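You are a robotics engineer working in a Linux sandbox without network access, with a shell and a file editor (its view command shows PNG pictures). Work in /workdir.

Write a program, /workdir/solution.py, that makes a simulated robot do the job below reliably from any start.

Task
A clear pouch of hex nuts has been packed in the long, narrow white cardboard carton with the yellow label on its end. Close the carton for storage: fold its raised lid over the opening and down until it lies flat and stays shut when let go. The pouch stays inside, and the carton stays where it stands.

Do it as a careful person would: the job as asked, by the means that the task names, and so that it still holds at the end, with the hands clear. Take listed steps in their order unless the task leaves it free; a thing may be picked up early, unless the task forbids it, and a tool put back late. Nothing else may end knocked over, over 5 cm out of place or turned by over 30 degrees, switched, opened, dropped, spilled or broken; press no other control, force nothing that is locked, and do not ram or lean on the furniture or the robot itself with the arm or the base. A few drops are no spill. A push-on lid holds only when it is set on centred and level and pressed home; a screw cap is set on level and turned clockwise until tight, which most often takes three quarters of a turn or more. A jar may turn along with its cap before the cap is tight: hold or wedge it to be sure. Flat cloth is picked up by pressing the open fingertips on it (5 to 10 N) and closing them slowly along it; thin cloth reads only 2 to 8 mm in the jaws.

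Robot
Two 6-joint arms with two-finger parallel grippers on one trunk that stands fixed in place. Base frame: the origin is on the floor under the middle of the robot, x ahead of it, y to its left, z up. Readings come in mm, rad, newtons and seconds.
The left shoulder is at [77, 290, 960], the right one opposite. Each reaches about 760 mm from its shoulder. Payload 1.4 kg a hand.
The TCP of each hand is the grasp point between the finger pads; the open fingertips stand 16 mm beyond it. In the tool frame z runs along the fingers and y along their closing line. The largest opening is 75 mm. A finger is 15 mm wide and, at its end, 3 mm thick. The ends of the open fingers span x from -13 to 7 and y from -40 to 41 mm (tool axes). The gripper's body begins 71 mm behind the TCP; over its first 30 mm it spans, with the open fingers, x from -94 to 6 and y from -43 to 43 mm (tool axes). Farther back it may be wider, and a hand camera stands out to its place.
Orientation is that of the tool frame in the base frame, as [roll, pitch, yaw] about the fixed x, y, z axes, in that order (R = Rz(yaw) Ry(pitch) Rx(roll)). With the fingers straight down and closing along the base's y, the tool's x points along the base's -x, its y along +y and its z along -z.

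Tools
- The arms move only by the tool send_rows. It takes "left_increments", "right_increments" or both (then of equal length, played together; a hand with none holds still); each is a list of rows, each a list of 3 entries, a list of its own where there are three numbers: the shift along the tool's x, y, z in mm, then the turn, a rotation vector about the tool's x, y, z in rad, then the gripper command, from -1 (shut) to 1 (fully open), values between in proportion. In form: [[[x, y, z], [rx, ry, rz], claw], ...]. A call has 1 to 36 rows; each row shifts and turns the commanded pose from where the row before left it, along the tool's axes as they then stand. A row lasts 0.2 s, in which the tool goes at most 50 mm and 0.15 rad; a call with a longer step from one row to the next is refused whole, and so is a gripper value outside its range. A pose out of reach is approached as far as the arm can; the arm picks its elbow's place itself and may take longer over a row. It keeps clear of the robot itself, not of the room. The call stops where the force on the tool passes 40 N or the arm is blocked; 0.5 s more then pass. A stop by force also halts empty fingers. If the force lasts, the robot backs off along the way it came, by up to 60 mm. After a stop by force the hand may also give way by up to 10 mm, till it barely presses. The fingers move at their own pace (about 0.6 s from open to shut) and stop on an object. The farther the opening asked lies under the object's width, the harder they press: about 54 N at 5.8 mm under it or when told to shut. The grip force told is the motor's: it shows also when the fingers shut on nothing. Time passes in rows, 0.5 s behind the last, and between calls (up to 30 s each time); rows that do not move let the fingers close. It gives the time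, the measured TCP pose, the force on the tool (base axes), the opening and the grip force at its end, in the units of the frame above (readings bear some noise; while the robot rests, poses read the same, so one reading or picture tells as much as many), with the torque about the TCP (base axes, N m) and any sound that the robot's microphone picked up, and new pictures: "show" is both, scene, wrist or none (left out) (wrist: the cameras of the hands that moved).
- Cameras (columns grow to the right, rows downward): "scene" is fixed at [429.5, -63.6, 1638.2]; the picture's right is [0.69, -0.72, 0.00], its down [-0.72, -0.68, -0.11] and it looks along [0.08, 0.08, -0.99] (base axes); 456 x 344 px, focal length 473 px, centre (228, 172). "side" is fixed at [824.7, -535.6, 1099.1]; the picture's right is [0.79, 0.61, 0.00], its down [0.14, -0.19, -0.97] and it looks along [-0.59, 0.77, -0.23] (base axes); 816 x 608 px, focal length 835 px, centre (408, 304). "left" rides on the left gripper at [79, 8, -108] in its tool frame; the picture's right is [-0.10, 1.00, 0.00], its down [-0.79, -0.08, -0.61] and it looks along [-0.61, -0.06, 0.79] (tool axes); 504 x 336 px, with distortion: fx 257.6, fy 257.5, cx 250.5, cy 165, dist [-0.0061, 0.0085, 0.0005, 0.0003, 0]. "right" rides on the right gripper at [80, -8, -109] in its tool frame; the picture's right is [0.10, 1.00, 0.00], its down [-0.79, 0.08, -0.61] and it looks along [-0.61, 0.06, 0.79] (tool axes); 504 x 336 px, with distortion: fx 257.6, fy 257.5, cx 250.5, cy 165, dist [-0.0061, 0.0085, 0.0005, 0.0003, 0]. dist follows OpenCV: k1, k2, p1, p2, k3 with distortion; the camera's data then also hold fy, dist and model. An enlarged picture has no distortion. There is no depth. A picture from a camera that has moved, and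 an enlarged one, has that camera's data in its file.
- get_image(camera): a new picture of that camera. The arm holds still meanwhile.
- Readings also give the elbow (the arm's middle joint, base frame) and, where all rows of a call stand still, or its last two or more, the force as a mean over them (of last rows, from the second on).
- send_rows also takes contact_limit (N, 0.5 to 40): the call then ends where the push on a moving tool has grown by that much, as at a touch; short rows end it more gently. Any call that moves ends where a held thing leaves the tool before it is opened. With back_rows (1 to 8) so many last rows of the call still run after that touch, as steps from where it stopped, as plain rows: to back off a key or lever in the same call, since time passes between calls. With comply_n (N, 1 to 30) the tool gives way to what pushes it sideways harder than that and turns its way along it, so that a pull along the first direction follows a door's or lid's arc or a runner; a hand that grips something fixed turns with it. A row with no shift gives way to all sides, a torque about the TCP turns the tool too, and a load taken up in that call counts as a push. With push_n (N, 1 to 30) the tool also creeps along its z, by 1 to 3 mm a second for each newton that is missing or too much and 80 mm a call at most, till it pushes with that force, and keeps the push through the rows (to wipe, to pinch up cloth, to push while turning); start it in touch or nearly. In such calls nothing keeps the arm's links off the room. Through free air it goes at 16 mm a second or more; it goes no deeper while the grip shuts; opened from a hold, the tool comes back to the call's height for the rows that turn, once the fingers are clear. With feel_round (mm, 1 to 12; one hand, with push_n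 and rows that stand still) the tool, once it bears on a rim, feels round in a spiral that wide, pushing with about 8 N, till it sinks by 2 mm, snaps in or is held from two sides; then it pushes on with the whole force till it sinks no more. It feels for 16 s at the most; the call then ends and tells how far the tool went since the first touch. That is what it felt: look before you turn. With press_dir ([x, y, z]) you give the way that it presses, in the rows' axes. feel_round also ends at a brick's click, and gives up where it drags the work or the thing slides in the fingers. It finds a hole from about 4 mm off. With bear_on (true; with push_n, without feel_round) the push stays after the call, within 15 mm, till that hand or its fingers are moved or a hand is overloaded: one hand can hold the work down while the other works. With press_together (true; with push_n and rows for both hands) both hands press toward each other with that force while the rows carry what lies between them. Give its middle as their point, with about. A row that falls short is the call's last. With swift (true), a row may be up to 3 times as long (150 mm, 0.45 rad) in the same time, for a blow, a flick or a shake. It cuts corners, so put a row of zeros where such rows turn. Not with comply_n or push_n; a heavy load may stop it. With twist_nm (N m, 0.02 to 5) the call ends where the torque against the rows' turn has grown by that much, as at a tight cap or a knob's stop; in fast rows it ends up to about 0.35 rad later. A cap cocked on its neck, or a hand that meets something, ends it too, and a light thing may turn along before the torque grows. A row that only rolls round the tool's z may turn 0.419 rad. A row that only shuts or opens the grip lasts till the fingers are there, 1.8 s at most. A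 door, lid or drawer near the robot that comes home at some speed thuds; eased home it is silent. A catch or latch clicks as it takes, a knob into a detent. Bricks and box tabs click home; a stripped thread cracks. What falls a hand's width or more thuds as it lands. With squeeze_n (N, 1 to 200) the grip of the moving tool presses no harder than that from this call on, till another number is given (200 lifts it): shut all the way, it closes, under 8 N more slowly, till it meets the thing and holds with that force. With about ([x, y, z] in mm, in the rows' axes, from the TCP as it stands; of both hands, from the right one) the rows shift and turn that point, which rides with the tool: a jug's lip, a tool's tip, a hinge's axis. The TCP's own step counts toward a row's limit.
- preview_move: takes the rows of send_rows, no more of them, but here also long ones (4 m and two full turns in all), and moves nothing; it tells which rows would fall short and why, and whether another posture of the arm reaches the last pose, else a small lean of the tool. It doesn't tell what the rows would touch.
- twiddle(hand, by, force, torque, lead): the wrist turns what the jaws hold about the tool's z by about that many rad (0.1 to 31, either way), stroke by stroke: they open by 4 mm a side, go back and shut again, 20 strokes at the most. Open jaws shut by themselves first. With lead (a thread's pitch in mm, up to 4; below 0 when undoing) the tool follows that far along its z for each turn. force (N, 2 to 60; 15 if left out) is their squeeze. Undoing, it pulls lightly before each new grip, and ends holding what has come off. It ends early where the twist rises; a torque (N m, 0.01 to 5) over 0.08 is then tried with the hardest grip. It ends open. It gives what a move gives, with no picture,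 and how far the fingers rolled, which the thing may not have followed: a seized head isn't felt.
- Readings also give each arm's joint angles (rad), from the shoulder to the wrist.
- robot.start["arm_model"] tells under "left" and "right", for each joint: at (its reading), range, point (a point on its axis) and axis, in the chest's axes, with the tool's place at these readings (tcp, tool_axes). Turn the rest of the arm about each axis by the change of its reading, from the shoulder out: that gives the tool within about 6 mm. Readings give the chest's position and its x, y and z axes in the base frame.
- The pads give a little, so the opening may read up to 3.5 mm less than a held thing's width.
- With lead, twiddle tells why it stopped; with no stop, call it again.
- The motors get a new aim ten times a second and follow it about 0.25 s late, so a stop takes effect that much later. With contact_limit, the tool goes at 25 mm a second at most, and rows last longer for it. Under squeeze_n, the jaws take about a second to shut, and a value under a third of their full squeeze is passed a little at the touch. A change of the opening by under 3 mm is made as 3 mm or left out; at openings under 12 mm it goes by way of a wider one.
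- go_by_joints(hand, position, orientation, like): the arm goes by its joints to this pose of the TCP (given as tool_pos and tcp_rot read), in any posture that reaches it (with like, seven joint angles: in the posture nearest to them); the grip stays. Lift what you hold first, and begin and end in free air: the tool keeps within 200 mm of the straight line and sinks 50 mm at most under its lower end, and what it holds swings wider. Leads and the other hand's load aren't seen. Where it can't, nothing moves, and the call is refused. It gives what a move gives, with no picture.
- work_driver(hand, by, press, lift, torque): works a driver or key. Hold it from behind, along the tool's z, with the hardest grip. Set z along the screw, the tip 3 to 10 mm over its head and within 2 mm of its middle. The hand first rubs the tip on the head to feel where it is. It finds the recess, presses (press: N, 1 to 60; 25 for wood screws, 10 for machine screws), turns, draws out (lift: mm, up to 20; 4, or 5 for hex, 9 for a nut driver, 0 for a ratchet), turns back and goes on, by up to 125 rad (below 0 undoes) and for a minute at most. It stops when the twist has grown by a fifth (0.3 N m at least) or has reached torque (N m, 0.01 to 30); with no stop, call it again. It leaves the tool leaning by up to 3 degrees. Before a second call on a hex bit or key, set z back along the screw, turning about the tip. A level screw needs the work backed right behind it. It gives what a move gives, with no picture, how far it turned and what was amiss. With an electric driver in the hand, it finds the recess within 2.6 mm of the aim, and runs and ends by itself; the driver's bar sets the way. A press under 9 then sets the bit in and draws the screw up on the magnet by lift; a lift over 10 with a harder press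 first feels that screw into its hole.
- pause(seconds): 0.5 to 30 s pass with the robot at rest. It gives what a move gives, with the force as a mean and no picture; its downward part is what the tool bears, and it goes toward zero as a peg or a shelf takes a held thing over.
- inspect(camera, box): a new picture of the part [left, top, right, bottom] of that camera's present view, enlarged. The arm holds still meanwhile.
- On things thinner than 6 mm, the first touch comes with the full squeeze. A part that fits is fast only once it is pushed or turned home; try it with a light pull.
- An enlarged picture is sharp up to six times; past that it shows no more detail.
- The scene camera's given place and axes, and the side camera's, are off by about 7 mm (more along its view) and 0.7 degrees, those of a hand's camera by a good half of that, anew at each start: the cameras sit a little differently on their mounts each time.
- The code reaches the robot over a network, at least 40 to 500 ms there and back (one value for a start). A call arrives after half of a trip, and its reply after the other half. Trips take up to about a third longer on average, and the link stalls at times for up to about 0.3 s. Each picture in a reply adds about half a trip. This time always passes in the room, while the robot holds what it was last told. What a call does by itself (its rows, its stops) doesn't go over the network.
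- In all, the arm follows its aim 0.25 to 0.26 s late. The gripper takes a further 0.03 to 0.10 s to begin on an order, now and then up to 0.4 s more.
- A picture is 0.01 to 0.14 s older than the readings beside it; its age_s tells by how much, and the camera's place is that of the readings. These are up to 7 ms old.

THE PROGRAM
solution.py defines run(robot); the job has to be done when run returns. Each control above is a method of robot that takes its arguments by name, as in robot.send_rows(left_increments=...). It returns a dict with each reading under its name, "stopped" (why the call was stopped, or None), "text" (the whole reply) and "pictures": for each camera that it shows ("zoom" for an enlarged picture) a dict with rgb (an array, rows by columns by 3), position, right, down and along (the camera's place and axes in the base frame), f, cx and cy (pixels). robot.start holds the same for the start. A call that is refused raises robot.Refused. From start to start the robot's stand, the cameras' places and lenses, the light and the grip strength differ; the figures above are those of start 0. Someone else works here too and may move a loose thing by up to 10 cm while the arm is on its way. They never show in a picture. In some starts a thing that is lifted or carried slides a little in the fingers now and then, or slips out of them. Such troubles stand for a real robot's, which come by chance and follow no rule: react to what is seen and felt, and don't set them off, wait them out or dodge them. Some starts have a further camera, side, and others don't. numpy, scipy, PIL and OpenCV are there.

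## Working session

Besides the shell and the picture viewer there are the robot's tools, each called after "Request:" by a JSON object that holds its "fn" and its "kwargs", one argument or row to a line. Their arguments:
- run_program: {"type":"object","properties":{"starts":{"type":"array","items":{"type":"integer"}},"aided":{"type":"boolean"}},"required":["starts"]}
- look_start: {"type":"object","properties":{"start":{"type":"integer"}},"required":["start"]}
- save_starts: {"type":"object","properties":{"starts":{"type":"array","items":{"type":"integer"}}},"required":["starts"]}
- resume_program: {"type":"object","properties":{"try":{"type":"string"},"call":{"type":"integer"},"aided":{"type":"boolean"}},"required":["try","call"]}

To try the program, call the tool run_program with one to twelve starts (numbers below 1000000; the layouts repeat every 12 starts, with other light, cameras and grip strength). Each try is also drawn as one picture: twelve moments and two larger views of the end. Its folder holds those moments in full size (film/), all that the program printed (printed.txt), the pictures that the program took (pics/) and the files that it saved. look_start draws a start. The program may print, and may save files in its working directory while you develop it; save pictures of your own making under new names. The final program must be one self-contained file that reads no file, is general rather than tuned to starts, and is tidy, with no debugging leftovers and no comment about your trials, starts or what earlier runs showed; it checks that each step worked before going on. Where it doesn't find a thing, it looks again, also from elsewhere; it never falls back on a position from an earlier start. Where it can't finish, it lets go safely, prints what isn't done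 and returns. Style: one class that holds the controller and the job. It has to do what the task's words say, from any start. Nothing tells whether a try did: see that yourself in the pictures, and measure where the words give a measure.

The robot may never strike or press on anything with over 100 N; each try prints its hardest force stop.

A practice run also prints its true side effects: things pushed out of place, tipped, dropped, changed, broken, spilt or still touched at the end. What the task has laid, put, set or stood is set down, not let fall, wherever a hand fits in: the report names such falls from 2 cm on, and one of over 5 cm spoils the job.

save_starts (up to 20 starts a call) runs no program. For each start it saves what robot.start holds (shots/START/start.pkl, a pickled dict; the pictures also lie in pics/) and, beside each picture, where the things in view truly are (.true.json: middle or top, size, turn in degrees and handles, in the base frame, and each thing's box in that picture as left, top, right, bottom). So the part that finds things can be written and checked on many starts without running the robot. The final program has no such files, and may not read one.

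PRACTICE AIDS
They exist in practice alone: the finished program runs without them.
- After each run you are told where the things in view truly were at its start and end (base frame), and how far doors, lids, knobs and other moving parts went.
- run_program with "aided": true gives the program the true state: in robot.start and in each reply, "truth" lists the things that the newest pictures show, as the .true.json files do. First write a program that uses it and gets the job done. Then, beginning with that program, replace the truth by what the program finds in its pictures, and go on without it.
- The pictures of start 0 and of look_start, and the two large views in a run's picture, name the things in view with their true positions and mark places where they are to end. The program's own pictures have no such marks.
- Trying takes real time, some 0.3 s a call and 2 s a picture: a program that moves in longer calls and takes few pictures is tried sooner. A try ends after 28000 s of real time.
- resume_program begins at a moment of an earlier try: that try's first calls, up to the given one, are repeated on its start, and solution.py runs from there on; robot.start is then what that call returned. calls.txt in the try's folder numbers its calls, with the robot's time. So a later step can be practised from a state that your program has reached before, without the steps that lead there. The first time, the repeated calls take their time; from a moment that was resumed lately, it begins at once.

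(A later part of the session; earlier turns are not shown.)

```bash
cd /workdir && ls runs | tail -20 && cat main.py
```

```text
012_start0
012_start10
012_start3
012_start4
012_start6
012_start7
012_start8
012_start9
017_start108
017_start121
017_start124
017_start132
017_start135
017_start5142
017_start5147
017_start5151
017_start777164
017_start777173
017_start777174
017_start777177
"""Closes the long white carton.

The lid is a main panel with a narrow outer fold that is bent inward. The hand irons that fold
straight in a light pinch, so that the lid covers the whole opening, then folds the lid over with
its shut fingers and presses it home. The carton is found, followed and checked by fitting its
shape to the pictures.
"""
from types import SimpleNamespace

import cv2
import numpy as np
from scipy.ndimage import gaussian_filter1d, map_coordinates
from scipy.spatial.transform import Rotation

# The carton in its own frame (mm): the origin is the middle of the lid's hinge, u runs along the
# hinge away from the label, v from the opening across the hinge, w up.
NEAR, FAR, FRONT, BACK, RIM, FOOT = -121.0, 125.5, -101.5, -1.4, 0.5, -68.0
PANEL, FOLD = 78.0, 24.5     # widths of the lid's main panel and of its outer fold
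RAISED = 110.0               # about how the open lid stands (degrees)
STANDING = 45.0              # a lid that is lower than this sinks by itself
BENT, IRONED = 65.0, 8.0     # the fold's bend, as its outline shows it, before and after ironing
CARD = 3.0                   # the card's thickness
BENCHES = (740.0, 700.0, 780.0)  # heights at which the carton is looked for

# A state of the carton: the hinge's middle (mm), its heading, the lid's angle (0 is shut) and the
# fold's bend (0 is straight), then the rotation vector by which the hand truly lies off its
# reading (all in degrees).
PLACE, YAW, LID, BEND, LEAN = slice(0, 3), 3, 4, 5, slice(6, 9)

# How far a state may be off: from afar, at the hand's first look, after a move, after a nudge.
AFAR = np.array([20, 20, 15, 6, 12, 3, 0.01, 0.01, 0.01])
FIRST = np.array([15, 15, 15, 0.7, 9, 3, 3.5, 3.5, 3.5])
MOVED = np.array([7, 7, 7, 0.3, 4, 3, 2, 2, 2])
NUDGED = np.array([4, 4, 4, 0.3, 3, 3, 1, 1, 1])

# The least merit of a fit that is believed, by how much of the carton the hand's camera sees.
WHOLE_IN_VIEW, PART_IN_VIEW = 0.87, 0.68

# Places along the hinge (u): for the hand to be clear of the lid, to pinch it and to push it.
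CLEAR_AT, PINCH_AT, PUSH_AT = NEAR - 55, NEAR + 50, NEAR + 75

OPEN = 75.0                        # the jaws' widest opening
FINGERTIP = (5.0, 0.0, 16.0)       # the lowest point of the tilted fingers, in tool axes
DOWN = np.diag([-1.0, 1.0, -1.0])  # the tool's axes with the fingers straight down
SIDES = {'left': 1, 'right': -1}
PRESSES = (9, 13, 17)              # by how many mm more than in free air the hand trails its aim
ATTEMPTS = 5


def turn(axis, degrees):
    return Rotation.from_euler(axis, degrees, degrees=True).as_matrix()


def rotation(vector):
    return Rotation.from_rotvec(vector, degrees=True).as_matrix()


def rotation_vector(matrix):
    return Rotation.from_matrix(matrix).as_rotvec(degrees=True)


def with_lid(state, angle, bend):
    state = state.copy()
    state[[LID, BEND]] = angle, bend
    return state


# ---------------------------------------------------------------------------- the carton's shape

def spread(quad, across, along):
    """Points spread evenly over a face."""
    a, b, c, d = quad
    return np.array([(1 - t) * (a + s * (b - a)) + t * (d + s * (c - d))
                     for s in (np.arange(across) + 0.5) / across
                     for t in (np.arange(along) + 0.5) / along])


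def carton_shape():
    """Faces, short pieces of edge and marks. A point is (u, v, w, way along panel, along fold)."""
    def body(u, v, w):
        return np.array([u, v, w, 0.0, 0.0])

    def lid(u, way):
        return np.array([u, 0.0, 0.0, min(way, PANEL), max(way - PANEL, 0.0)])

    plan = [(NEAR, BACK), (NEAR, FRONT), (FAR, FRONT), (FAR, BACK)]
    rim = [body(u, v, RIM) for u, v in plan]
    foot = [body(u, v, FOOT) for u, v in plan]
    walls = [[rim[i - 1], rim[i], foot[i], foot[i - 1]] for i in range(4)]
    panel = [lid(NEAR + 1, 0), lid(NEAR + 1.5, PANEL), lid(FAR - 8.5, PANEL), lid(FAR - 1, 0)]
    fold = [panel[1], lid(NEAR + 2, PANEL + FOLD), lid(FAR - 11, PANEL + FOLD), panel[2]]
    label = [body(NEAR, v, w) for v, w in ((-4, -67), (-4, -21.5), (-75, -21.5), (-75, -67))]

    lines = [(ring[i - 1], ring[i]) for ring in (rim, foot) for i in range(4)]
    lines += list(zip(rim, foot)) + [(label[1], label[2]), (label[2], label[3])]
    lines += [(ring[i], ring[i + 1]) for ring in (panel, fold) for i in range(3)]
    edges = []
    for a, b in lines:
        cuts = np.linspace(a, b, max(2, round(np.linalg.norm(b - a) / 18)) + 1)
        edges += zip(cuts, cuts[1:])
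    return SimpleNamespace(
        faces=np.array(walls + [panel, fold]), edges=np.array(edges), label=spread(label, 4, 4),
        tape=np.linspace(body(-24, FRONT + 1, RIM + 1), body(4, FRONT + 1, RIM + 1), 5),
        panel=spread(panel, 4, 9), fold=spread(fold, 1, 9), opening=spread(rim, 4, 9))


SHAPE = carton_shape()


def placed(points, states):
    """Where the points (..., 5) lie in each of the states: (states, ..., 3)."""
    yaw, angle, bend = np.radians(states[:, [YAW, LID, BEND]]).T
    axes = np.zeros((len(states), 5, 3))
    axes[:, :3] = np.eye(3)
    for row, slant in ((3, angle), (4, angle - bend)):
        axes[:, row, 1], axes[:, row, 2] = -np.cos(slant), np.sin(slant)
    axes = axes @ Rotation.from_rotvec(np.outer(yaw, [0, 0, -1])).as_matrix()
    world = points.reshape(-1, 5) @ axes + states[:, None, PLACE]
    return world.reshape(len(states), *points.shape[:-1], 3)


# -------------------------------------------------------------------------------------- pictures

def make_view(picture):
    """A picture's camera, with maps of what it shows that are free of the light's strength and cast."""
    view = SimpleNamespace(
        eye=np.array(picture['position'], float), pivot=np.array(picture['position'], float),
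        axes=np.array([picture['right'], picture['down'], picture['along']], float).T,
        focal=np.array([picture['f'], picture.get('fy', picture['f'])]),
        centre=np.array([picture['cx'], picture['cy']]) - 0.5, edge_maps={})
    rgb = picture['rgb']
    if picture.get('dist') is not None:
        lens = np.eye(3)
        lens[[0, 1], [0, 1]], lens[:2, 2] = view.focal, view.centre
        rgb = cv2.undistort(rgb, lens, np.array(picture['dist'], float))
    view.free = np.zeros(rgb.shape[:2], np.uint8)
    view.free[4:-4, 4:-4] = 1

    log = np.log(cv2.GaussianBlur(rgb.astype(np.float32), (0, 0), 0.8) + 12)
    light, tint = log.mean(axis=2), log[..., :2] - log[..., 1:]
    bright, cast = tint[light >= np.median(light)], np.zeros(2, np.float32)
    for reach in (0.3, 0.2, 0.1, 0.1):
        neutral = bright[np.linalg.norm(bright - cast, axis=1) < reach]
        cast = np.median(neutral, axis=0) if len(neutral) else cast
    tint = tint - cast
    view.channels = np.dstack([light, 0.8 * tint])
    view.slopes = [cv2.Sobel(view.channels, cv2.CV_32F, *way, scale=1 / 8) for way in ((1, 0), (0, 1))]
    view.yellow = np.clip((tint[..., 1] - 1.5 * np.abs(tint[..., 0]) - 0.1) / 0.25, 0, 1)
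    view.pale = np.exp(-(tint ** 2).sum(axis=2) / 0.25 ** 2)
    view.pale *= np.clip((light - np.percentile(light, 92) + 1.3) / 0.4, 0, 1)
    return view


def pixels(view, seen):
    """The pixels of points given in the camera's axes."""
    return seen[..., :2] / np.maximum(seen[..., 2:], 5) * view.focal + view.centre


def cells(view, spots):
    height, width = view.free.shape
    return (np.clip(spots[..., 1] + 0.5, 0, height - 1).astype(int),
            np.clip(spots[..., 0] + 0.5, 0, width - 1).astype(int))


def sample(image, spots):
    return map_coordinates(image, (spots[..., 1], spots[..., 0]), order=1, mode='nearest')


def mount_error(view, tcp, axes):
    """How far a hand's camera sits off its given place along the jaws, by the open fingers' edges."""
    shifts, found = np.arange(-12, 12, 0.25), []
    for side in (-1, 1):
        edge = np.linspace([-15, side * OPEN / 2, 12], [-34, side * OPEN / 2, -20], 24)
        edges = edge - np.outer(shifts, [0, 1, 0])[:, None]
        spots = pixels(view, (tcp + edges @ axes.T - view.eye) @ view.axes)
        darkening = -side * sample(view.slopes[0][..., 0], spots)
        found.append(shifts[np.sqrt(np.maximum(darkening, 0)).mean(axis=1).argmax()])
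    return np.mean(found) if abs(found[0] - found[1]) < 0.15 * OPEN else None


def hide_hand(view, tcp, axes):
    """Leaves out the part of a hand camera's picture that the open hand covers."""
    finger = np.array([(-13, 37, 16), (7, 37, 16), (7, 41, 16), (-13, 41, 16),
                       (-70, 37, -70), (-12, 37, -70), (-12, 84, -70), (-70, 84, -70)])
    body = np.array([(x, y, z) for x in (-94, 0) for y in (-70, 70) for z in (-52, -90)])
    hand = np.zeros_like(view.free)
    for part in (finger, finger * [1, -1, 1], body):
        outline = pixels(view, (tcp + part @ axes.T - view.eye) @ view.axes)
        cv2.fillConvexPoly(hand, cv2.convexHull(outline.round().astype(np.int32)), 1)
    view.free[cv2.dilate(hand, np.ones((11, 11), np.uint8)) > 0] = 0


def edge_maps(view, blur):
    """How well an edge of each of 16 directions is borne out at each pixel."""
    if blur not in view.edge_maps:
        across = np.array([np.linalg.norm(np.cos(a) * view.slopes[1] - np.sin(a) * view.slopes[0], axis=2)
                           for a in np.arange(16) * np.pi / 16], np.float32)
        strength = np.maximum(across - 1.5 * np.roll(across, 8, axis=0), 0) / (across + 0.03)
        view.edge_maps[blur] = np.array([cv2.GaussianBlur(s * view.free, (0, 0), blur) for s in strength])
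    return view.edge_maps[blur]


# ------------------------------------------------------------------ fitting the shape to a picture

def project(view, points, states):
    world = placed(points.reshape(-1, 5), states) - view.pivot
    seen = world @ (rotation(states[:, LEAN]) @ view.axes) + (view.pivot - view.eye) @ view.axes
    return pixels(view, seen).reshape(len(states), *points.shape[:-1], 2)


def unhidden(view, points, state):
    """Those of the points, or of the pieces of edge, that no face of the carton hides."""
    eye = view.pivot + rotation(state[LEAN]) @ (view.eye - view.pivot)
    rays = placed(points.mean(axis=1) if points.ndim == 3 else points, state[None])[0] - eye
    free = np.ones(len(points), bool)
    for a, b, _, d in placed(SHAPE.faces, state[None])[0]:
        normal = np.cross(b - a, d - a)
        normal /= np.linalg.norm(normal)
        depth = rays @ normal
        share = ((a - eye) @ normal) / np.where(np.abs(depth) < 1e-9, 1e-9, depth)
        hit = (eye + share[:, None] * rays - a) @ np.linalg.pinv(np.array([b - a, d - a]))
        behind = (share > 0) & ((1 - share) * np.abs(depth) > 3)
        free &= ~(behind & np.all((hit > 0) & (hit < 1), axis=1))
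    return points[free]


def mean_over(view, image, points, states, unseen):
    """The mean of a map over the points, for each state; those out of sight count as `unseen`."""
    if len(points) == 0:
        return np.full(len(states), unseen)
    at = cells(view, project(view, points, states))
    return np.where(view.free[at], image[at], unseen).mean(axis=1)


def rate(view, states, like, blur):
    """How well each state matches the picture; what is hidden is taken from the state `like`."""
    ends = project(view, unhidden(view, SHAPE.edges, like), states)
    step = ends[:, :, 1] - ends[:, :, 0]
    way = np.round(np.arctan2(step[..., 1], step[..., 0]) * 16 / np.pi).astype(int) % 16
    at = cells(view, (ends[:, :, 0] + ends[:, :, 1]) / 2)
    edges = np.where(view.free[at], edge_maps(view, blur)[(way, *at)], 0.12).mean(axis=1)
    near_yellow = cv2.dilate(view.yellow, np.ones((2 * blur + 1, 2 * blur + 1), np.uint8))
    white = np.vstack([SHAPE.opening, SHAPE.panel, SHAPE.fold])
    return (edges
            + 0.3 * mean_over(view, view.pale, white, states, 0.6)
            + 0.15 * mean_over(view, view.yellow, unhidden(view, SHAPE.label, like), states, 0.0)
            + 0.05 * mean_over(view, near_yellow, SHAPE.tape, states, 0.0))


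def profiles(view, state, reach):
    """The visible pieces of edge, their normals, and the contrast up to `reach` pixels beside them."""
    pieces = unhidden(view, SHAPE.edges, state)
    ends = project(view, pieces, state[None])[0]
    step = ends[:, 1] - ends[:, 0]
    length = np.linalg.norm(step, axis=1)
    keep = (length > 2.5) & view.free[cells(view, ends)].all(axis=1)
    normals = step[keep, ::-1] * [-1, 1] / length[keep, None]
    along = ends[keep, None, 0] + np.linspace(0.05, 0.95, 7)[:, None] * step[keep, None]
    grid = along[:, :, None] + np.arange(-reach - 1, reach + 2)[:, None] * normals[:, None, None]
    values = np.stack([sample(view.channels[..., c], grid) for c in range(3)], axis=-1).mean(axis=1)
    contrast = np.linalg.norm(values[:, 2:] - values[:, :-2], axis=2) / 2
    contrast *= view.free[cells(view, grid[:, 3, 1:-1])]
    return pieces[keep].mean(axis=1), normals, gaussian_filter1d(contrast, 0.8, axis=1)


def refine(view, state, guess, doubt):
    """Draws a state's edges onto the picture's, and tells how well it then fits."""
    fit = SimpleNamespace(state=state.copy(), found=0.0, merit=-np.inf, slack=np.diag(doubt ** 2.0))
    for reach in (7, 7, 5, 5, 4, 4, 4):
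        points, normals, contrast = profiles(view, fit.state, reach)
        if len(points) < 20:
            fit.found = 0.0
            return fit
        offsets = np.arange(-reach, reach + 1)
        peak = np.argmax(np.sqrt(contrast) * np.exp(-0.5 * (offsets / (0.8 * reach)) ** 2), axis=1)
        crest = contrast ** 4 * (np.abs(offsets - offsets[peak, None]) <= 1) + 1e-20
        miss = crest @ offsets / crest.sum(axis=1)
        strength = contrast[np.arange(len(peak)), peak]
        fit.found = np.mean((strength > 0.012) & (np.abs(miss) < 1.5))
        varied = project(view, points, fit.state + np.vstack([np.zeros(9), 0.1 * np.eye(9)]))
        effect = ((varied[1:] - varied[0]) * normals).sum(axis=2).T / 0.1
        change = np.zeros(9)
        for _ in range(4):
            outlier = (1 + ((miss - effect @ change) / (0.3 * reach)) ** 2) ** 2
            weighted = effect.T * (0.45 * strength / (strength + 0.02) / outlier)
            fit.slack = np.linalg.inv(weighted @ effect + np.diag(doubt ** -2.0))
            change = fit.slack @ (weighted @ miss + (guess - fit.state) / doubt ** 2)
        fit.state += change
    fit.merit = (rate(view, fit.state[None], fit.state, 1)[0] + 0.3 * fit.found
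                 - 0.002 * (((fit.state - guess) / doubt) ** 2).sum())
    return fit


def best(fits):
    return max(fits, key=lambda fit: fit.merit)


def fit_near(view, guess, doubt):
    """The best fit within some `doubt` of a guess: random search, refining, then hops from the best."""
    random, fits = np.random.default_rng(0), []
< truncated lines 322-339 >
...-420, 420, 6.0))
    middles = np.column_stack([x.ravel(), y.ravel(), np.full(x.size, bench - FOOT)])
    seen = (middles - view.eye) @ view.axes
    paleness = np.mean([view.pale[cells(view, pixels(view, seen + [18 * i - 36, 18 * j - 36, 0] @ view.axes))]
                        for i, j in np.ndindex(5, 5)], axis=0)
    middles = middles[(paleness > 0.5) & (view.free[cells(view, pixels(view, seen))] > 0)]
    starts = []
    for yaw in np.arange(-60, 61, 3.0):
        states = np.zeros((len(middles), 9))
        states[:, PLACE] = middles - turn('z', yaw) @ [0, FRONT / 2, 0]
        states[:, [YAW, LID, BEND]] = yaw, angle, bend
        for place in rejected:
            states = states[np.linalg.norm(states[:, :2] - place[:2], axis=1) > 40]
        if len(states):
            rating = rate(view, states, np.r_[600, 0, states[0, 2:]], 2)
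            starts.append((rating.max(), states[rating.argmax()]))
    starts.sort(key=lambda start: -start[0])
    return [refine(view, state, state, AFAR) for _, state in starts[:10]]


# ----------------------------------------------------------------------------------------- the job

class CartonCloser:
    """Holds the robot's controller and does the job. A step that fails raises RuntimeError."""

    def __init__(self, robot):
        self.robot = robot
        self.troubles = (RuntimeError, robot.Refused)
        self.reading = robot.start
        self.aim = {hand: self.pose(hand) for hand in SIDES}
        self.gap = {hand: OPEN for hand in SIDES}
        self.mount_errors = {hand: [] for hand in SIDES}
        self.hand = 'left'
        self.carton = None       # its state as last seen
        self.stand = None        # its place just before it was first touched
        self.ironed = False      # whether the fold has been pinched straight
        self.presses = 0         # how often the lid has been pressed home
        self.at_work = False     # whether the hand is down by the carton

    # ---- moving

    def pose(self, hand):
        return (np.array(self.reading[hand + '_tool_pos'], float),
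                Rotation.from_euler('xyz', self.reading[hand + '_tcp_rot']).as_matrix())

    def row(self, hand, shift=(0, 0, 0), spin=(0, 0, 0)):
        return [[float(s) for s in shift], np.radians(spin).tolist(), float(2 * self.gap[hand] / OPEN - 1)]

    def send(self, hand, rows, **options):
        for first in range(0, len(rows), 36):
            self.reading = self.robot.send_rows(**{hand + '_increments': rows[first:first + 36]}, **options)
            trouble = self.reading['stopped'] or ('out of reach' in self.reading['text'] and 'out of reach')
            if trouble:
                self.aim[hand] = self.pose(hand)
                raise RuntimeError(f'the {hand} hand stopped: {trouble}')

    def move(self, *poses, step=30, hand=None):
        """Goes through the poses in straight lines, by at most `step` mm a row."""
        hand, rows = hand or self.hand, []
        place, axes = self.aim[hand]
        for goal, goal_axes in poses:
            shift, spin = goal - place, rotation_vector(axes.T @ goal_axes)
            count = int(max(np.linalg.norm(shift) / step, np.linalg.norm(spin) / 6)) + 1
            rows += [self.row(hand, shift / count @ axes @ rotation(spin * i / count), spin / count)
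                     for i in range(count)]
            place, axes = goal, goal_axes
        self.send(hand, rows)
        self.aim[hand] = place, axes

    def settle(self, goal):
        """Aims beyond a pose until the soft joints have truly brought the hand there."""
        for _ in range(6):
            (place, axes), (aim, aim_axes) = self.pose(self.hand), self.aim[self.hand]
            shift, spin = goal[0] - place, rotation_vector(goal[1] @ axes.T)
            if abs(shift @ axes[:, 1]) < 0.8 and np.linalg.norm(shift) < 3 and np.linalg.norm(spin) < 0.7:
                return
            self.move((aim + 0.8 * shift, rotation(0.8 * spin) @ aim_axes))

    def jaws(self, *gaps):
        """Takes the jaws through these openings, a row each, and waits for them."""
        rows = []
        for gap in gaps + gaps[-1:] * 4:
            self.gap[self.hand] = gap
            rows.append(self.row(self.hand))
        try:
            self.send(self.hand, rows)
        except RuntimeError as trouble:
            if 'left the tool' not in str(trouble):  # card that gives way feels like a lost grip
                raise
            self.send(self.hand, rows[-4:])

    def at(self, u, angle, radius, roll, tilt=40, point=(0, 0, 0)):
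        """The pose that puts a point of the tool `radius` from the hinge at a lid's `angle`.

        The fingers point along the hinge, `tilt` up from straight down, with the hand rolled over
        to the lid's outer side by `roll`.
        """
        heading = turn('z', self.carton[YAW])
        axes = heading @ turn('x', -roll) @ DOWN @ turn('y', -tilt)
        spot = self.carton[PLACE] + heading @ turn('x', 90 - angle) @ [u, 0, radius]
        return spot - axes @ point, rotation(self.carton[LEAN]).T @ axes

    def pinch_angle(self):
        """The angle about the hinge at which the middle of the fold lies."""
        return self.carton[LID] - 0.1 * self.carton[BEND]

    def jaw_pose(self, u):
        """A pose with the jaws across the crease and their middle plane through the hinge."""
        return self.at(u, self.pinch_angle(), PANEL - 8, self.pinch_angle() - 90)

    def fingertip(self, angle, radius, u=PUSH_AT):
        return self.at(u, angle, radius, 20, 42, FINGERTIP)

    def overlook(self):
        """A pose above the lid's height, from which the hand's camera sees all of the carton."""
        return self.at(NEAR - 110, 95, 155, 5, tilt=18)

    def park(self, hand, out=310):
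        self.move((np.array([290.0, SIDES[hand] * out, 1000.0]), DOWN @ turn('y', -10)), hand=hand, step=40)

    def withdraw(self):
        """Lets go, and backs out along the hinge and up."""
        if self.at_work:
            if 0 < self.gap[self.hand] < OPEN:
                self.jaws(OPEN)
            place, axes = self.aim[self.hand]
            lifted = np.r_[place[:2], max(place[2], self.carton[PLACE][2] + 65)]
            back = turn('z', self.carton[YAW]) @ [-1, 0, 0]
            way = max(0, -CLEAR_AT - (place - self.carton[PLACE]) @ back)
            self.move((lifted, axes), (lifted + way * back, axes), self.overlook(), step=15)
            self.at_work = False
            self.jaws(OPEN)

    # ---- looking

    def hand_view(self, hand):
        self.send(hand, [self.row(hand)], show='wrist')
        view, (tcp, axes) = make_view(self.reading['pictures'][hand]), self.pose(hand)
        error = mount_error(view, tcp, axes)
        if error is not None:
            self.mount_errors[hand].append(error)
        view.eye += axes[:, 1] * np.median(self.mount_errors[hand] or [0])
        view.pivot = tcp
        hide_hand(view, tcp, axes)
        return view

    def fixed_view(self, camera):
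        return make_view(self.robot.get_image(camera=camera)['pictures'][camera])

    def look(self, doubt, *guesses, least=WHOLE_IN_VIEW):
        """Fits the carton anew to the hand's picture. Its label, where in sight, has to be yellow."""
        view = self.hand_view(self.hand)
        fit = best([fit_near(view, guess, doubt) for guess in guesses or [self.carton]])
        yellow = mean_over(view, view.yellow, SHAPE.label, fit.state[None], 0.7)[0]
        if fit.merit < least or fit.found < 0.6 or yellow < 0.6:
            raise RuntimeError('the hand camera does not show the carton where it was expected')
        self.carton = fit.state
        return view

    def views(self):
        """One view of the bench after another, each from elsewhere or with the arms elsewhere."""
        for out in (310, 420, 360):
            for hand in SIDES:
                self.park(hand, out)
            yield self.fixed_view('scene')
        for hand in SIDES:
            self.park(hand, 120)
            yield self.hand_view(hand)
            self.park(hand)
        if 'side' in self.robot.start['pictures']:
            yield self.fixed_view('side')

    # ---- the steps

    def find(self):
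        """Finds the carton from afar, and makes sure of it with the nearer hand's camera."""
        lids = [(RAISED, IRONED if self.ironed else BENT)]
        if self.stand is not None:  # once the lid has been touched, it may be down
            lids.append((0.0, 0.0))
        rejected = []
        for bench in BENCHES:
            for view in self.views():
                fits = [fit for lid in lids for fit in search(view, bench, *lid, rejected) if fit.merit > 0.7]
                if not fits:
                    continue
                self.carton = best(fits).state
                try:
                    self.approach(lids)
                    return
                except RuntimeError as trouble:
                    print('Looking again:', trouble)
                    rejected = [best(fits).state[PLACE]]
        raise LookupError('the carton was not found')

    def approach(self, lids):
        """Looks at the carton from before its label, until a look bears out the one before."""
        self.hand = 'left' if self.carton[PLACE][1] > -120 else 'right'
        for hand in SIDES:
            self.park(hand)
        for _ in range(4):
            before = self.carton
            self.move(self.overlook())
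            self.look(FIRST, *[with_lid(before, *lid) for lid in lids])
            if np.linalg.norm((self.carton - before)[PLACE]) < 15:
                return
        raise RuntimeError("the hand camera's looks do not agree")

    def straddle(self):
        """Brings the open jaws about the lid, their middle plane truly through the hinge."""
        self.at_work = True
        self.move(self.jaw_pose(CLEAR_AT))
        self.settle(self.jaw_pose(CLEAR_AT))
        self.look(MOVED)
        if self.stand is None:
            self.stand = self.carton[PLACE]
        self.move(self.jaw_pose(PINCH_AT), step=15)
        for _ in range(6):
            self.settle(self.jaw_pose(PINCH_AT))
            self.look(NUDGED, least=PART_IN_VIEW)
            tcp, axes = self.pose(self.hand)
            across = rotation(self.carton[LEAN]) @ axes[:, 1]
            hinge = turn('z', self.carton[YAW])[:, 0]
            beside = abs((self.carton[PLACE] + PINCH_AT * hinge - tcp) @ across)
            askew = abs(np.degrees(hinge @ across))
            if beside < 1.5 and askew < 1 and np.linalg.norm(self.jaw_pose(PINCH_AT)[0] - tcp) < 6:
                return
        if beside > 4 or askew > 2.5:
            raise RuntimeError('the jaws could not be lined up with the hinge')

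    def iron(self):
        """Pinches the bend out of the lid's outer fold: the jaws have to close flat on the card."""
        self.straddle()
        self.jaws(55, 40, *np.linspace(30, CARD - 0.7, 9))
        gap, force = (self.reading[f'{self.hand}_finger_{name}'] for name in ('gap', 'force'))
        self.jaws(8, 15, 30, OPEN)
        if abs(gap - CARD) > 2.3 or force < 1:
            raise RuntimeError('the jaws did not close flat on the lid')
        self.ironed = True
        self.look(NUDGED, with_lid(self.carton, self.pinch_angle(), IRONED), least=PART_IN_VIEW)

    def fold_over(self):
        """Sweeps the lid over the opening with the shut fingers, from behind it."""
        behind = self.carton[LID] + 32
        self.at_work = True
        self.move(self.jaw_pose(CLEAR_AT), step=20)
        self.jaws(0.0)
        self.move(self.fingertip(behind, 72, CLEAR_AT), self.fingertip(behind, 72), step=20)
        self.move(*[self.fingertip(angle, 64) for angle in np.linspace(behind, 20, 26)], step=10)
        self.withdraw()
        self.look(MOVED, with_lid(self.carton, 0, 0), self.carton)
        if self.carton[LID] > STANDING:
            raise RuntimeError('the lid still stands')

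    def press(self):
        """Lowers the shut fingers onto the lid until it holds them back, more firmly each time."""
        def lag():
            return self.pose(self.hand)[0][2] - self.aim[self.hand][0][2]

        place, axes = self.fingertip(0, PANEL - 10)
        self.at_work = True
        self.jaws(0.0)
        self.move((place + [0, 0, 70], axes), step=20)
        self.move((place + [0, 0, 15], axes), step=6)
        held_back = lag() + PRESSES[self.presses]
        for height in range(10, -50, -4):
            self.move((place + [0, 0, height], axes), step=2)
            if lag() > held_back:
                self.presses += 1
                self.withdraw()
                return
        raise RuntimeError('the fingers did not meet the lid')

    def inspect_lid(self):
        """With the hand off the lid: whether it stays level, and whether it covers all the opening."""
        self.robot.pause(seconds=1.5)
        shut = with_lid(self.carton, 0, 0)
        view = self.look(MOVED, shut, with_lid(shut, RAISED, IRONED))
        if self.carton[LID] > STANDING:
            raise RuntimeError('the lid stands open')
        fold, panel = (np.median(sample(view.channels[..., 0], project(view, part, self.carton[None])))
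                       for part in (SHAPE.fold, SHAPE.panel))
        return self.carton[LID] < 1.5, fold > panel - 0.3  # a fold that dips inside leaves a dark slot

    def close(self):
        """Does what is left of the job, and says how it then stands."""
        self.find()
        if self.carton[LID] > STANDING:
            if not self.ironed:
                self.iron()
            self.fold_over()
        level, covering = False, True
        while covering and not level:
            if self.presses == len(PRESSES):
                return 'Not done: the lid is down, but was not seen to lie flat.'
            self.press()
            level, covering = self.inspect_lid()
        if not covering:
            return "Not done: the lid is down, but its outer fold dips inside and leaves a slot."
        shift = 0 if self.stand is None else np.linalg.norm((self.carton[PLACE] - self.stand)[:2])
        if shift > 30:
            return f'Not done: the carton is shut, but lies about {shift:.0f} mm from where it stood.'
        return 'The carton is shut.'

    def outcome(self):
        """Takes the job up anew after each setback."""
        for _ in range(ATTEMPTS):
            try:
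                self.withdraw()
                return self.close()
            except LookupError as trouble:
                return f'Not done: {trouble}.'
            except self.troubles as trouble:
                print('Setback:', trouble)
        return 'Not done: the carton could not be closed.'

    def run(self):
        print(self.outcome())
        try:
            self.withdraw()
            self.park(self.hand)
        except self.troubles as trouble:
            print('Not done: the hand could not be parked;', trouble)


def run(robot):
    CartonCloser(robot).run()
```

```bash
cd /workdir && cat devtail.py && for s in 135 121 777173; do echo == $s; cat runs/017_start$s/dev.txt; cat runs/017_start$s/printed.txt; done
```

```text
# ---- development logging
import pickle as _pk, time as _tm
np.set_printoptions(precision=1,suppress=True,linewidth=200)
_LOG=[]; _mv=make_view
def make_view(p):
    v=_mv(p); v.pic=p; return v
def _truth(r):
    t=r.get('truth')
    if not t: return None
    T={x['name']:x for x in t}
    if 'carton lid' not in T: return None
    l=T['carton lid']; a=l['axis']; b=T.get('outer fold of the carton lid',{}).get('now',np.nan)+58
    return np.array([*l['pivot'],np.degrees(np.arctan2(-a[1],-a[0])),l['now'],b])
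_lines=[]
def _say(*a): _lines.append(' '.join(str(x) for x in a)); open('dev.txt','w').write('\n'.join(_lines)+'\n')
_fn,_se=fit_near,search
_C=[None]
def fit_near(view,guess,doubt):
    f=_fn(view,guess,doubt); c=_C[0]
    _LOG.append(dict(kind='near',pic=view.pic,eye=view.eye,tool=c.pose(c.hand),guess=guess,doubt=doubt,state=f.state,found=f.found,merit=f.merit,truth=_truth(c.reading),clock=c.reading['clock']))
    _pk.dump(_LOG,open('log.pkl','wb'))
    _say('t%.0f fit'%c.reading['clock'],f.state,'found %.2f merit %.2f'%(f.found,f.merit),'yel %.2f'%mean_over(view,view.yellow,SHAPE.label,f.state[None],.5)[0],'mount',np.array(c.mount_errors[c.hand][-1:]),'true',_truth(c.reading))
    return f
def search(view,*a):
    fs=_se(view,*a); f=best(fs) if fs else None
    _LOG.append(dict(kind='search',pic=view.pic,state=f and f.state,found=f and f.found,merit=f and f.merit))
    _say('search',f and (f.state[:6],round(float(f.found),2),round(float(f.merit),2))); return fs
class _Dev(CartonCloser):
    def settle(s,g):
        t=s.reading['clock']; super().settle(g); p,R=s.pose(s.hand)
        _say('  settle %.1fs'%(s.reading['clock']-t),p-g[0],rotation_vector(R@g[1].T))
    def send(s,hand,rows,**o):
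        super().send(hand,rows,**o)
        for l in s.reading['text'].split('\n'):
            if l.startswith('heard'): _say('  t%.0f'%s.reading['clock'],l)
    def jaws(s,*g):
        super().jaws(*g)
        if 0<g[-1]<OPEN: _say('  gap',s.reading[s.hand+'_finger_gap'],s.reading[s.hand+'_finger_force'])
    def press(s):
        s._pl=s.fingertip(0,68)[0]; s._lg=[]
        try: super().press()
        finally: _say('  press (aim,hand,fz)',' '.join('%.0f/%.0f/%.1f'%x for x in s._lg)); s._pl=None
    _pl=None
    def move(s,*a,**k):
        super().move(*a,**k)
        if s._pl is not None: s._lg.append((s.aim[s.hand][0][2]-s._pl[2],s.pose(s.hand)[0][2]-s._pl[2],s.reading[s.hand+'_force'][2]))
def run(robot):
    _C[0]=_Dev(robot); _C[0].run()
== 135
search (array([592.6, -18.7, 820.7,   0.1, 111.2,  64.7]), 0.88, 1.0)
t15 fit [582.9 -38.1 814.7   0.3 113.9  66.2   5.5   1.7  -0.5] found 0.92 merit 1.10 yel 0.88 mount [1.9] true None
t19 fit [579.6 -34.2 819.9   0.3 109.6  65.1   7.    1.2  -0.5] found 0.88 merit 1.11 yel 0.87 mount [-1.4] true None
  settle 4.6s [ 0.9  0.5 -0.3] [ 0.  -0.1  0.1]
t28 fit [582.  -30.2 823.1   0.2 110.8  64.9   6.5   2.3   0.7] found 0.72 merit 1.01 yel 0.97 mount [1.9] true None
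  settle 0.9s [ 0.4  0.3 -0.5] [ 0.  -0.   0.1]
t34 fit [583.4 -25.3 825.5   0.2 110.3  65.2   6.3   3.2   0.6] found 0.91 merit 0.86 yel 0.50 mount [1.9] true None
  settle 7.5s [-0.3  1.  -0.3] [0.2 0.1 0.1]
t42 fit [583.2 -25.4 826.1   0.2 110.7  65.2   6.4   3.5   0.4] found 0.88 merit 0.84 yel 0.50 mount [1.8] true None
  settle 4.3s [ 0.1 -0.   0.2] [ 0.3 -0.2 -0.2]
t48 fit [582.6 -29.  826.5   0.2 112.9  65.6   5.8   3.6   0.1] found 0.88 merit 0.81 yel 0.50 mount [1.9] true None
  settle 3.1s [-0.2 -0.1  1. ] [ 0.1 -0.1  0.1]
t52 fit [583.4 -29.  827.8   0.2 113.6  65.3   5.3   3.6   0.2] found 0.92 merit 0.84 yel 0.50 mount [1.8] true None
  t64 heard: thud
  gap 2.6 0.1
search (array([593.8, -21.1, 822.8,   0.5, 113.5,  64.2]), 0.8, 0.94)
search (array([591.9, -20.9, 804.3,  -0.7,   0.3,   0.1]), 0.76, 0.97)
t91 fit [583.7 -44.9 809.9  -0.4 113.2  65.6   5.9   2.1  -2.2] found 0.76 merit 0.94 yel 0.97 mount [1.8] true None
t91 fit [583.1 -48.1 808.9  -0.3   3.6   0.1   5.1   2.4  -2.7] found 0.89 merit 0.98 yel 0.96 mount [1.8] true None
t97 fit [582.  -50.8 812.8  -0.3 112.2  65.2   5.4   1.8  -2.9] found 0.79 merit 1.00 yel 0.95 mount [-0.6] true None
t97 fit [583.5 -44.5 807.8  -0.4   2.4  -0.2   6.5   2.6  -1.4] found 0.86 merit 1.04 yel 0.95 mount [-0.6] true None
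  press (aim,hand,fz) 70/72/0.1 15/22/2.2 10/18/2.2 6/14/1.8 2/11/2.5 -2/7/2.0 -6/3/1.8 -10/0/3.0 -14/-5/1.9 -18/-9/3.2 -22/-13/0.8 -26/-17/1.7 -30/-21/0.9 -34/-26/1.7 -38/-27/2.4 -42/-34/2.3 -46/-37/2.0
search (array([593.7, -21. , 822.5,   0.6, 113.5,  64.3]), 0.8, 0.94)
search (array([591.8, -20.9, 804.4,  -0.6,   0.4,   0.1]), 0.75, 0.97)
t154 fit [583.2 -45.8 811.9  -0.3 113.5  65.2   5.2   1.9  -1.8] found 0.86 merit 0.94 yel 0.90 mount [1.6] true None
t154 fit [582.5 -49.1 808.1  -0.2   4.    0.2   4.9   2.4  -2.7] found 0.84 merit 0.97 yel 0.93 mount [1.6] true None
t159 fit [582.3 -52.1 811.7  -0.2 112.9  65.5   5.3   1.9  -3.1] found 0.82 merit 1.00 yel 0.94 mount [-0.8] true None
t159 fit [583.4 -44.8 807.8  -0.3   2.4  -0.2   6.6   2.5  -1.7] found 0.87 merit 1.02 yel 0.93 mount [-0.8] true None
  press (aim,hand,fz) 70/75/0.2 15/25/2.1 10/20/1.0 6/17/1.6 2/12/2.4 -2/8/1.7 -6/4/1.7 -10/0/1.3 -14/-3/1.8 -18/-6/1.8 -22/-10/1.9 -26/-14/1.6 -30/-18/2.3 -34/-22/1.5 -38/-28/2.5 -42/-32/2.2 -46/-35/2.1
search (array([599.2, -20.3, 809.7,   0.9, 114.9,  63.8]), 0.85, 0.94)
search (array([591.9, -20.9, 804.6,  -0.6,   0.3,   0.1]), 0.76, 0.98)
t215 fit [583.5 -46.1 811.   -0.3 113.5  65.2   5.2   2.1  -1.8] found 0.84 merit 0.96 yel 0.94 mount [1.8] true None
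t215 fit [582.4 -48.4 809.   -0.2   3.4   0.1   5.1   2.4  -2.6] found 0.84 merit 0.97 yel 0.94 mount [1.8] true None
t221 fit [581.6 -50.  812.6  -0.2 112.7  65.3   5.6   1.9  -2.7] found 0.75 merit 0.97 yel 0.92 mount [-0.8] true None
t221 fit [583.8 -44.5 806.8  -0.3   2.5  -0.1   6.3   2.8  -1.1] found 0.83 merit 1.03 yel 0.93 mount [-0.8] true None
  press (aim,hand,fz) 70/75/-0.1 15/28/2.0 10/23/1.6 6/19/2.3 2/15/1.2 -2/11/1.6 -6/7/3.0 -10/1/2.8 -14/-1/1.2 -18/-5/2.0 -22/-8/1.9 -26/-11/2.6 -30/-15/2.5 -34/-22/1.4 -38/-24/2.7 -42/-28/1.5 -46/-34/2.1
search (array([593.8, -21. , 823.2,   0.6, 113.4,  64.3]), 0.81, 0.94)
search (array([591.8, -20.9, 804.5,  -0.6,   0.3,   0.1]), 0.78, 0.98)
t277 fit [583.2 -44.9 810.4  -0.3 112.7  65.7   5.8   2.1  -1.9] found 0.84 merit 0.95 yel 0.92 mount [1.8] true None
t277 fit [582.5 -49.2 808.7  -0.2   4.    0.2   4.9   2.4  -2.7] found 0.88 merit 0.97 yel 0.93 mount [1.8] true None
t283 fit [582.9 -48.8 811.1  -0.2 112.5  65.2   5.8   1.9  -2.4] found 0.79 merit 1.00 yel 0.99 mount [-1.1] true None
t283 fit [583.6 -39.2 807.   -0.4   3.   -0.2   7.6   2.5  -1.3] found 0.86 merit 1.05 yel 0.99 mount [-1.1] true None
  press (aim,hand,fz) 70/78/-0.1 15/28/1.8 10/23/2.2 6/20/2.4 2/16/2.5 -2/11/2.2 -6/7/1.6 -10/5/2.2 -14/0/2.2 -18/-3/2.3 -22/-7/2.7 -26/-11/2.8 -30/-16/2.1 -34/-19/2.1 -38/-22/2.2 -42/-28/1.7 -46/-32/1.7
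Setback: the jaws did not close flat on the lid
Setback: the fingers did not meet the lid
Setback: the fingers did not meet the lid
Setback: the fingers did not meet the lid
Setback: the fingers did not meet the lid
Not done: the carton could not be closed.
== 121
search (array([640. ,  74.7, 807.5,  -0.6, 112.1,  65.5]), 0.94, 1.06)
t17 fit [633.5  65.8 806.8  -0.6 113.   65.5   0.    3.    2.2] found 0.90 merit 1.12 yel 0.93 mount [-1.] true None
  settle 1.7s [-0.2  0.4 -0.2] [ 0.1 -0.1 -0.1]
t23 fit [636.1  69.5 811.9  -0.6 114.5  65.   -1.5   4.    1.7] found 0.86 merit 1.06 yel 0.99 mount [-0.6] true None
  settle 0.8s [-0.2  0.2  0.4] [-0.1 -0.1  0. ]
t29 fit [637.6  74.4 814.4  -0.6 113.7  65.2  -1.8   4.    1.5] found 0.90 merit 0.87 yel 0.50 mount [-0.6] true None
  settle 4.9s [1.  0.  0.9] [-0.1  0.   0. ]
t35 fit [635.5  74.9 815.2  -0.6 113.6  65.3  -1.9   4.    1.4] found 0.95 merit 0.88 yel 0.50 mount [-0.6] true None
  t43 heard: thud
  gap 3.2 0.1
search (array([641. ,  72.5, 806.6,  -0.4, 122.8,  63.9]), 0.77, 0.95)
search (array([638.5,  71.9, 814.3,  -0.1,   5.5,   0.1]), 0.71, 0.98)
t76 fit [634.4  62.5 806.7  -0.1 114.5  65.2  -0.4   3.    2.2] found 0.79 merit 1.02 yel 0.93 mount [-2.] true None
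t76 fit [632.8  59.7 805.1  -0.1   2.8   0.4  -0.9   3.5   1.6] found 0.86 merit 1.06 yel 0.93 mount [-2.] true None
t81 fit [633.8  62.2 806.8  -0.1 111.5  65.6  -0.2   3.1   1.8] found 0.81 merit 1.05 yel 0.95 mount [-4.8] true None
t81 fit [635.8  64.7 802.   -0.2   3.7  -0.2   0.1   3.7   3. ] found 0.85 merit 1.06 yel 0.96 mount [-4.8] true None
  press (aim,hand,fz) 70/74/0.2 15/24/2.0 10/18/1.7 6/16/1.6 2/12/1.5 -2/7/2.7 -6/2/1.4 -10/-2/1.8 -14/-7/1.5 -18/-9/2.9 -22/-13/2.1 -26/-19/0.7 -30/-23/1.3 -34/-28/1.8 -38/-33/1.2 -42/-37/1.6 -46/-42/2.2
search (array([641. ,  72.4, 806.7,  -0.5, 122.8,  63.9]), 0.74, 0.95)
search (array([638.9,  71.6, 813.8,  -0.4,   5.9,   0.1]), 0.68, 0.97)
t141 fit [634.6  62.2 807.3  -0.4 114.4  65.   -0.4   2.9   2.1] found 0.79 merit 1.00 yel 0.90 mount [-1.1] true None
t141 fit [636.4  73.3 800.9  -0.6   3.    0.2   2.    3.5   4. ] found 0.78 merit 0.99 yel 0.92 mount [-1.1] true None
  settle 4.3s [ 1.3 -0.3  0.6] [-0.1 -0.1 -0.1]
t151 fit [636.8  71.5 811.3  -0.5 108.7  65.5  -0.4   4.    1.3] found 0.79 merit 1.00 yel 0.99 mount [-0.2] true None
  settle 0.0s [ 0.4 -0.2  1.9] [-0.3 -0.5 -0.2]
t157 fit [636.2  73.7 814.3  -0.4 109.7  64.9  -1.2   3.6   0.9] found 0.91 merit 0.80 yel 0.50 mount [-0.4] true None
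  settle 3.8s [ 0.1  0.1 -0.8] [ 0.2 -0.  -0.2]
t161 fit [636.1  73.7 815.3  -0.4 109.9  64.7  -1.6   3.5   1. ] found 0.90 merit 0.81 yel 0.50 mount [-0.8] true None
  gap 2.9 0.2
search (array([639.8,  72.6, 808.1,   0.4, 110.5,  64.9]), 0.81, 0.97)
search (array([638.8,  73. , 812.1,   0.1,   1.5,   0.1]), 0.79, 1.02)
t199 fit [635.5  65.  803.9   0.1 106.   65.3  -0.1   3.3   2.8] found 0.81 merit 1.04 yel 0.96 mount [-1.4] true None
t199 fit [633.6  61.2 804.2   0.2   2.9   0.1  -0.7   3.5   1.9] found 0.81 merit 1.05 yel 0.96 mount [-1.4] true None
t205 fit [635.6  63.1 804.1   0.1 110.3  63.9  -0.3   3.4   2.2] found 0.83 merit 1.04 yel 0.95 mount [-4.4] true None
t205 fit [635.4  67.2 802.1   0.    2.5  -0.1   0.5   3.7   3.2] found 0.88 merit 1.10 yel 0.95 mount [-4.4] true None
  press (aim,hand,fz) 70/72/1.1 15/23/1.9 10/17/1.7 6/13/2.1 2/10/2.3 -2/5/2.8 -6/1/1.9 -10/-4/1.6 -14/-6/1.8 -18/-11/1.2 -22/-14/1.6 -26/-19/2.4 -30/-23/2.7 -34/-28/2.1 -38/-32/1.8 -42/-39/1.7 -46/-42/2.1
search (array([640. ,  72.7, 807.8,   0.4, 110.5,  65. ]), 0.81, 0.97)
search (array([639.6,  73.9, 810.4,  -0. ,  -1.6,   0.2]), 0.74, 0.99)
t266 fit [634.9  64.3 805.7  -0.  107.9  66.   -0.1   3.1   2.4] found 0.82 merit 1.02 yel 0.90 mount [-0.4] true None
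t266 fit [636.   72.2 800.8  -0.1   2.2   0.1   1.7   3.6   3.7] found 0.80 merit 1.02 yel 0.90 mount [-0.4] true None
  settle 0.9s [ 1.   0.6 -0.4] [-0.3 -0.4 -0. ]
t273 fit [636.7  70.8 809.6  -0.1 104.4  66.2  -0.3   3.7   1.8] found 0.84 merit 0.97 yel 0.98 mount [-0.6] true None
  settle 0.8s [1.4 0.9 1.2] [-0.2 -0.4  0.1]
t279 fit [637.2  74.8 811.3  -0.1 102.3  65.6  -1.    3.9   2.2] found 0.82 merit 0.81 yel 0.50 mount [-0.5] true None
  settle 4.7s [ 0.8 -0.4 -1.6] [ 0.2 -0.2 -0.2]
t285 fit [635.6  74.2 810.7  -0.1 102.1  65.4  -0.9   4.2   2.1] found 0.82 merit 0.81 yel 0.50 mount [-0.5] true None
  gap 2.7 0.2
Setback: the jaws did not close flat on the lid
Setback: the fingers did not meet the lid
Setback: the jaws did not close flat on the lid
Setback: the fingers did not meet the lid
Setback: the jaws did not close flat on the lid
Not done: the carton could not be closed.
== 777173
search (array([591.7,  12.4, 811.7,  -0. , 113.3,  66.7]), 0.8, 0.99)
t16 fit [589.3  25.2 813.1  -0.3 109.9  64.9  -1.4   2.3   2.6] found 0.90 merit 1.08 yel 0.94 mount [-6.8] true None
  settle 1.2s [-0.8  0.2 -1.1] [-0.   0.3 -0.1]
t22 fit [590.7  24.7 812.6  -0.2 113.   65.   -4.2   2.9   0.5] found 0.91 merit 1.10 yel 0.91 mount [-2.2] true None
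  settle 2.2s [ 0.2 -0.6  0.6] [-0.2 -0.2 -0. ]
t31 fit [589.1  30.2 813.1  -0.2 110.7  64.6  -3.7   2.4   0.4] found 0.91 merit 0.87 yel 0.50 mount [-2.5] true None
  settle 4.5s [ 0.1  0.6 -1. ] [-0.2  0.2  0.2]
t36 fit [586.4  29.6 812.6  -0.2 110.4  64.4  -3.5   2.5   0.5] found 0.92 merit 0.90 yel 0.50 mount [-2.5] true None
  t44 heard: thud
  gap 2.7 1.8
t48 fit [586.7  29.3 810.2  -0.2 104.9   8.4  -3.3   3.   -0.2] found 0.79 merit 0.80 yel 0.50 mount [-2.4] true None
  t64 heard: thud
t73 fit [590.3  24.1 808.6  -0.2  -0.4   0.2  -3.2   3.2   1.7] found 0.77 merit 0.97 yel 0.47 mount [-3.8] true None
t73 fit [592.   23.7 808.3  -0.2  99.4   7.   -3.4   3.    1.9] found 0.70 merit 0.82 yel 0.46 mount [-3.8] true None
search (array([590.7,  12.5, 815.9,   1.1, 113. ,   8.6]), 0.61, 0.79)
search (array([589.7,  14.2, 806.7,   0.4,   6.1,   0.1]), 0.8, 0.99)
t97 fit [591.1  27.2 806.4   0.2  95.9   6.   -2.3   3.2   2.8] found 0.72 merit 0.91 yel 0.96 mount [-5.8] true None
t97 fit [589.3  23.9 806.6   0.2   0.5  -0.   -3.    3.5   2.2] found 0.81 merit 1.03 yel 0.94 mount [-5.8] true None
  t115 heard: thud
  press (aim,hand,fz) 70/72/0.2 15/23/2.7 10/18/2.6 6/14/0.9 2/8/2.2 -2/8/1.0 -6/7/3.9 -10/7/3.5 -14/7/5.8 140/134/-3.3
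t130 fit [592.3  20.4 808.1   0.3  -0.4   0.2  -3.1   3.4   1.5] found 0.81 merit 1.05 yel 0.97 mount [-6.4] true None
t130 fit [594.2  20.2 807.3   0.2 100.6   7.7  -3.2   3.2   1.9] found 0.71 merit 0.89 yel 0.97 mount [-6.4] true None
Setback: the hand camera does not show the carton where it was expected
The carton is shut.
```

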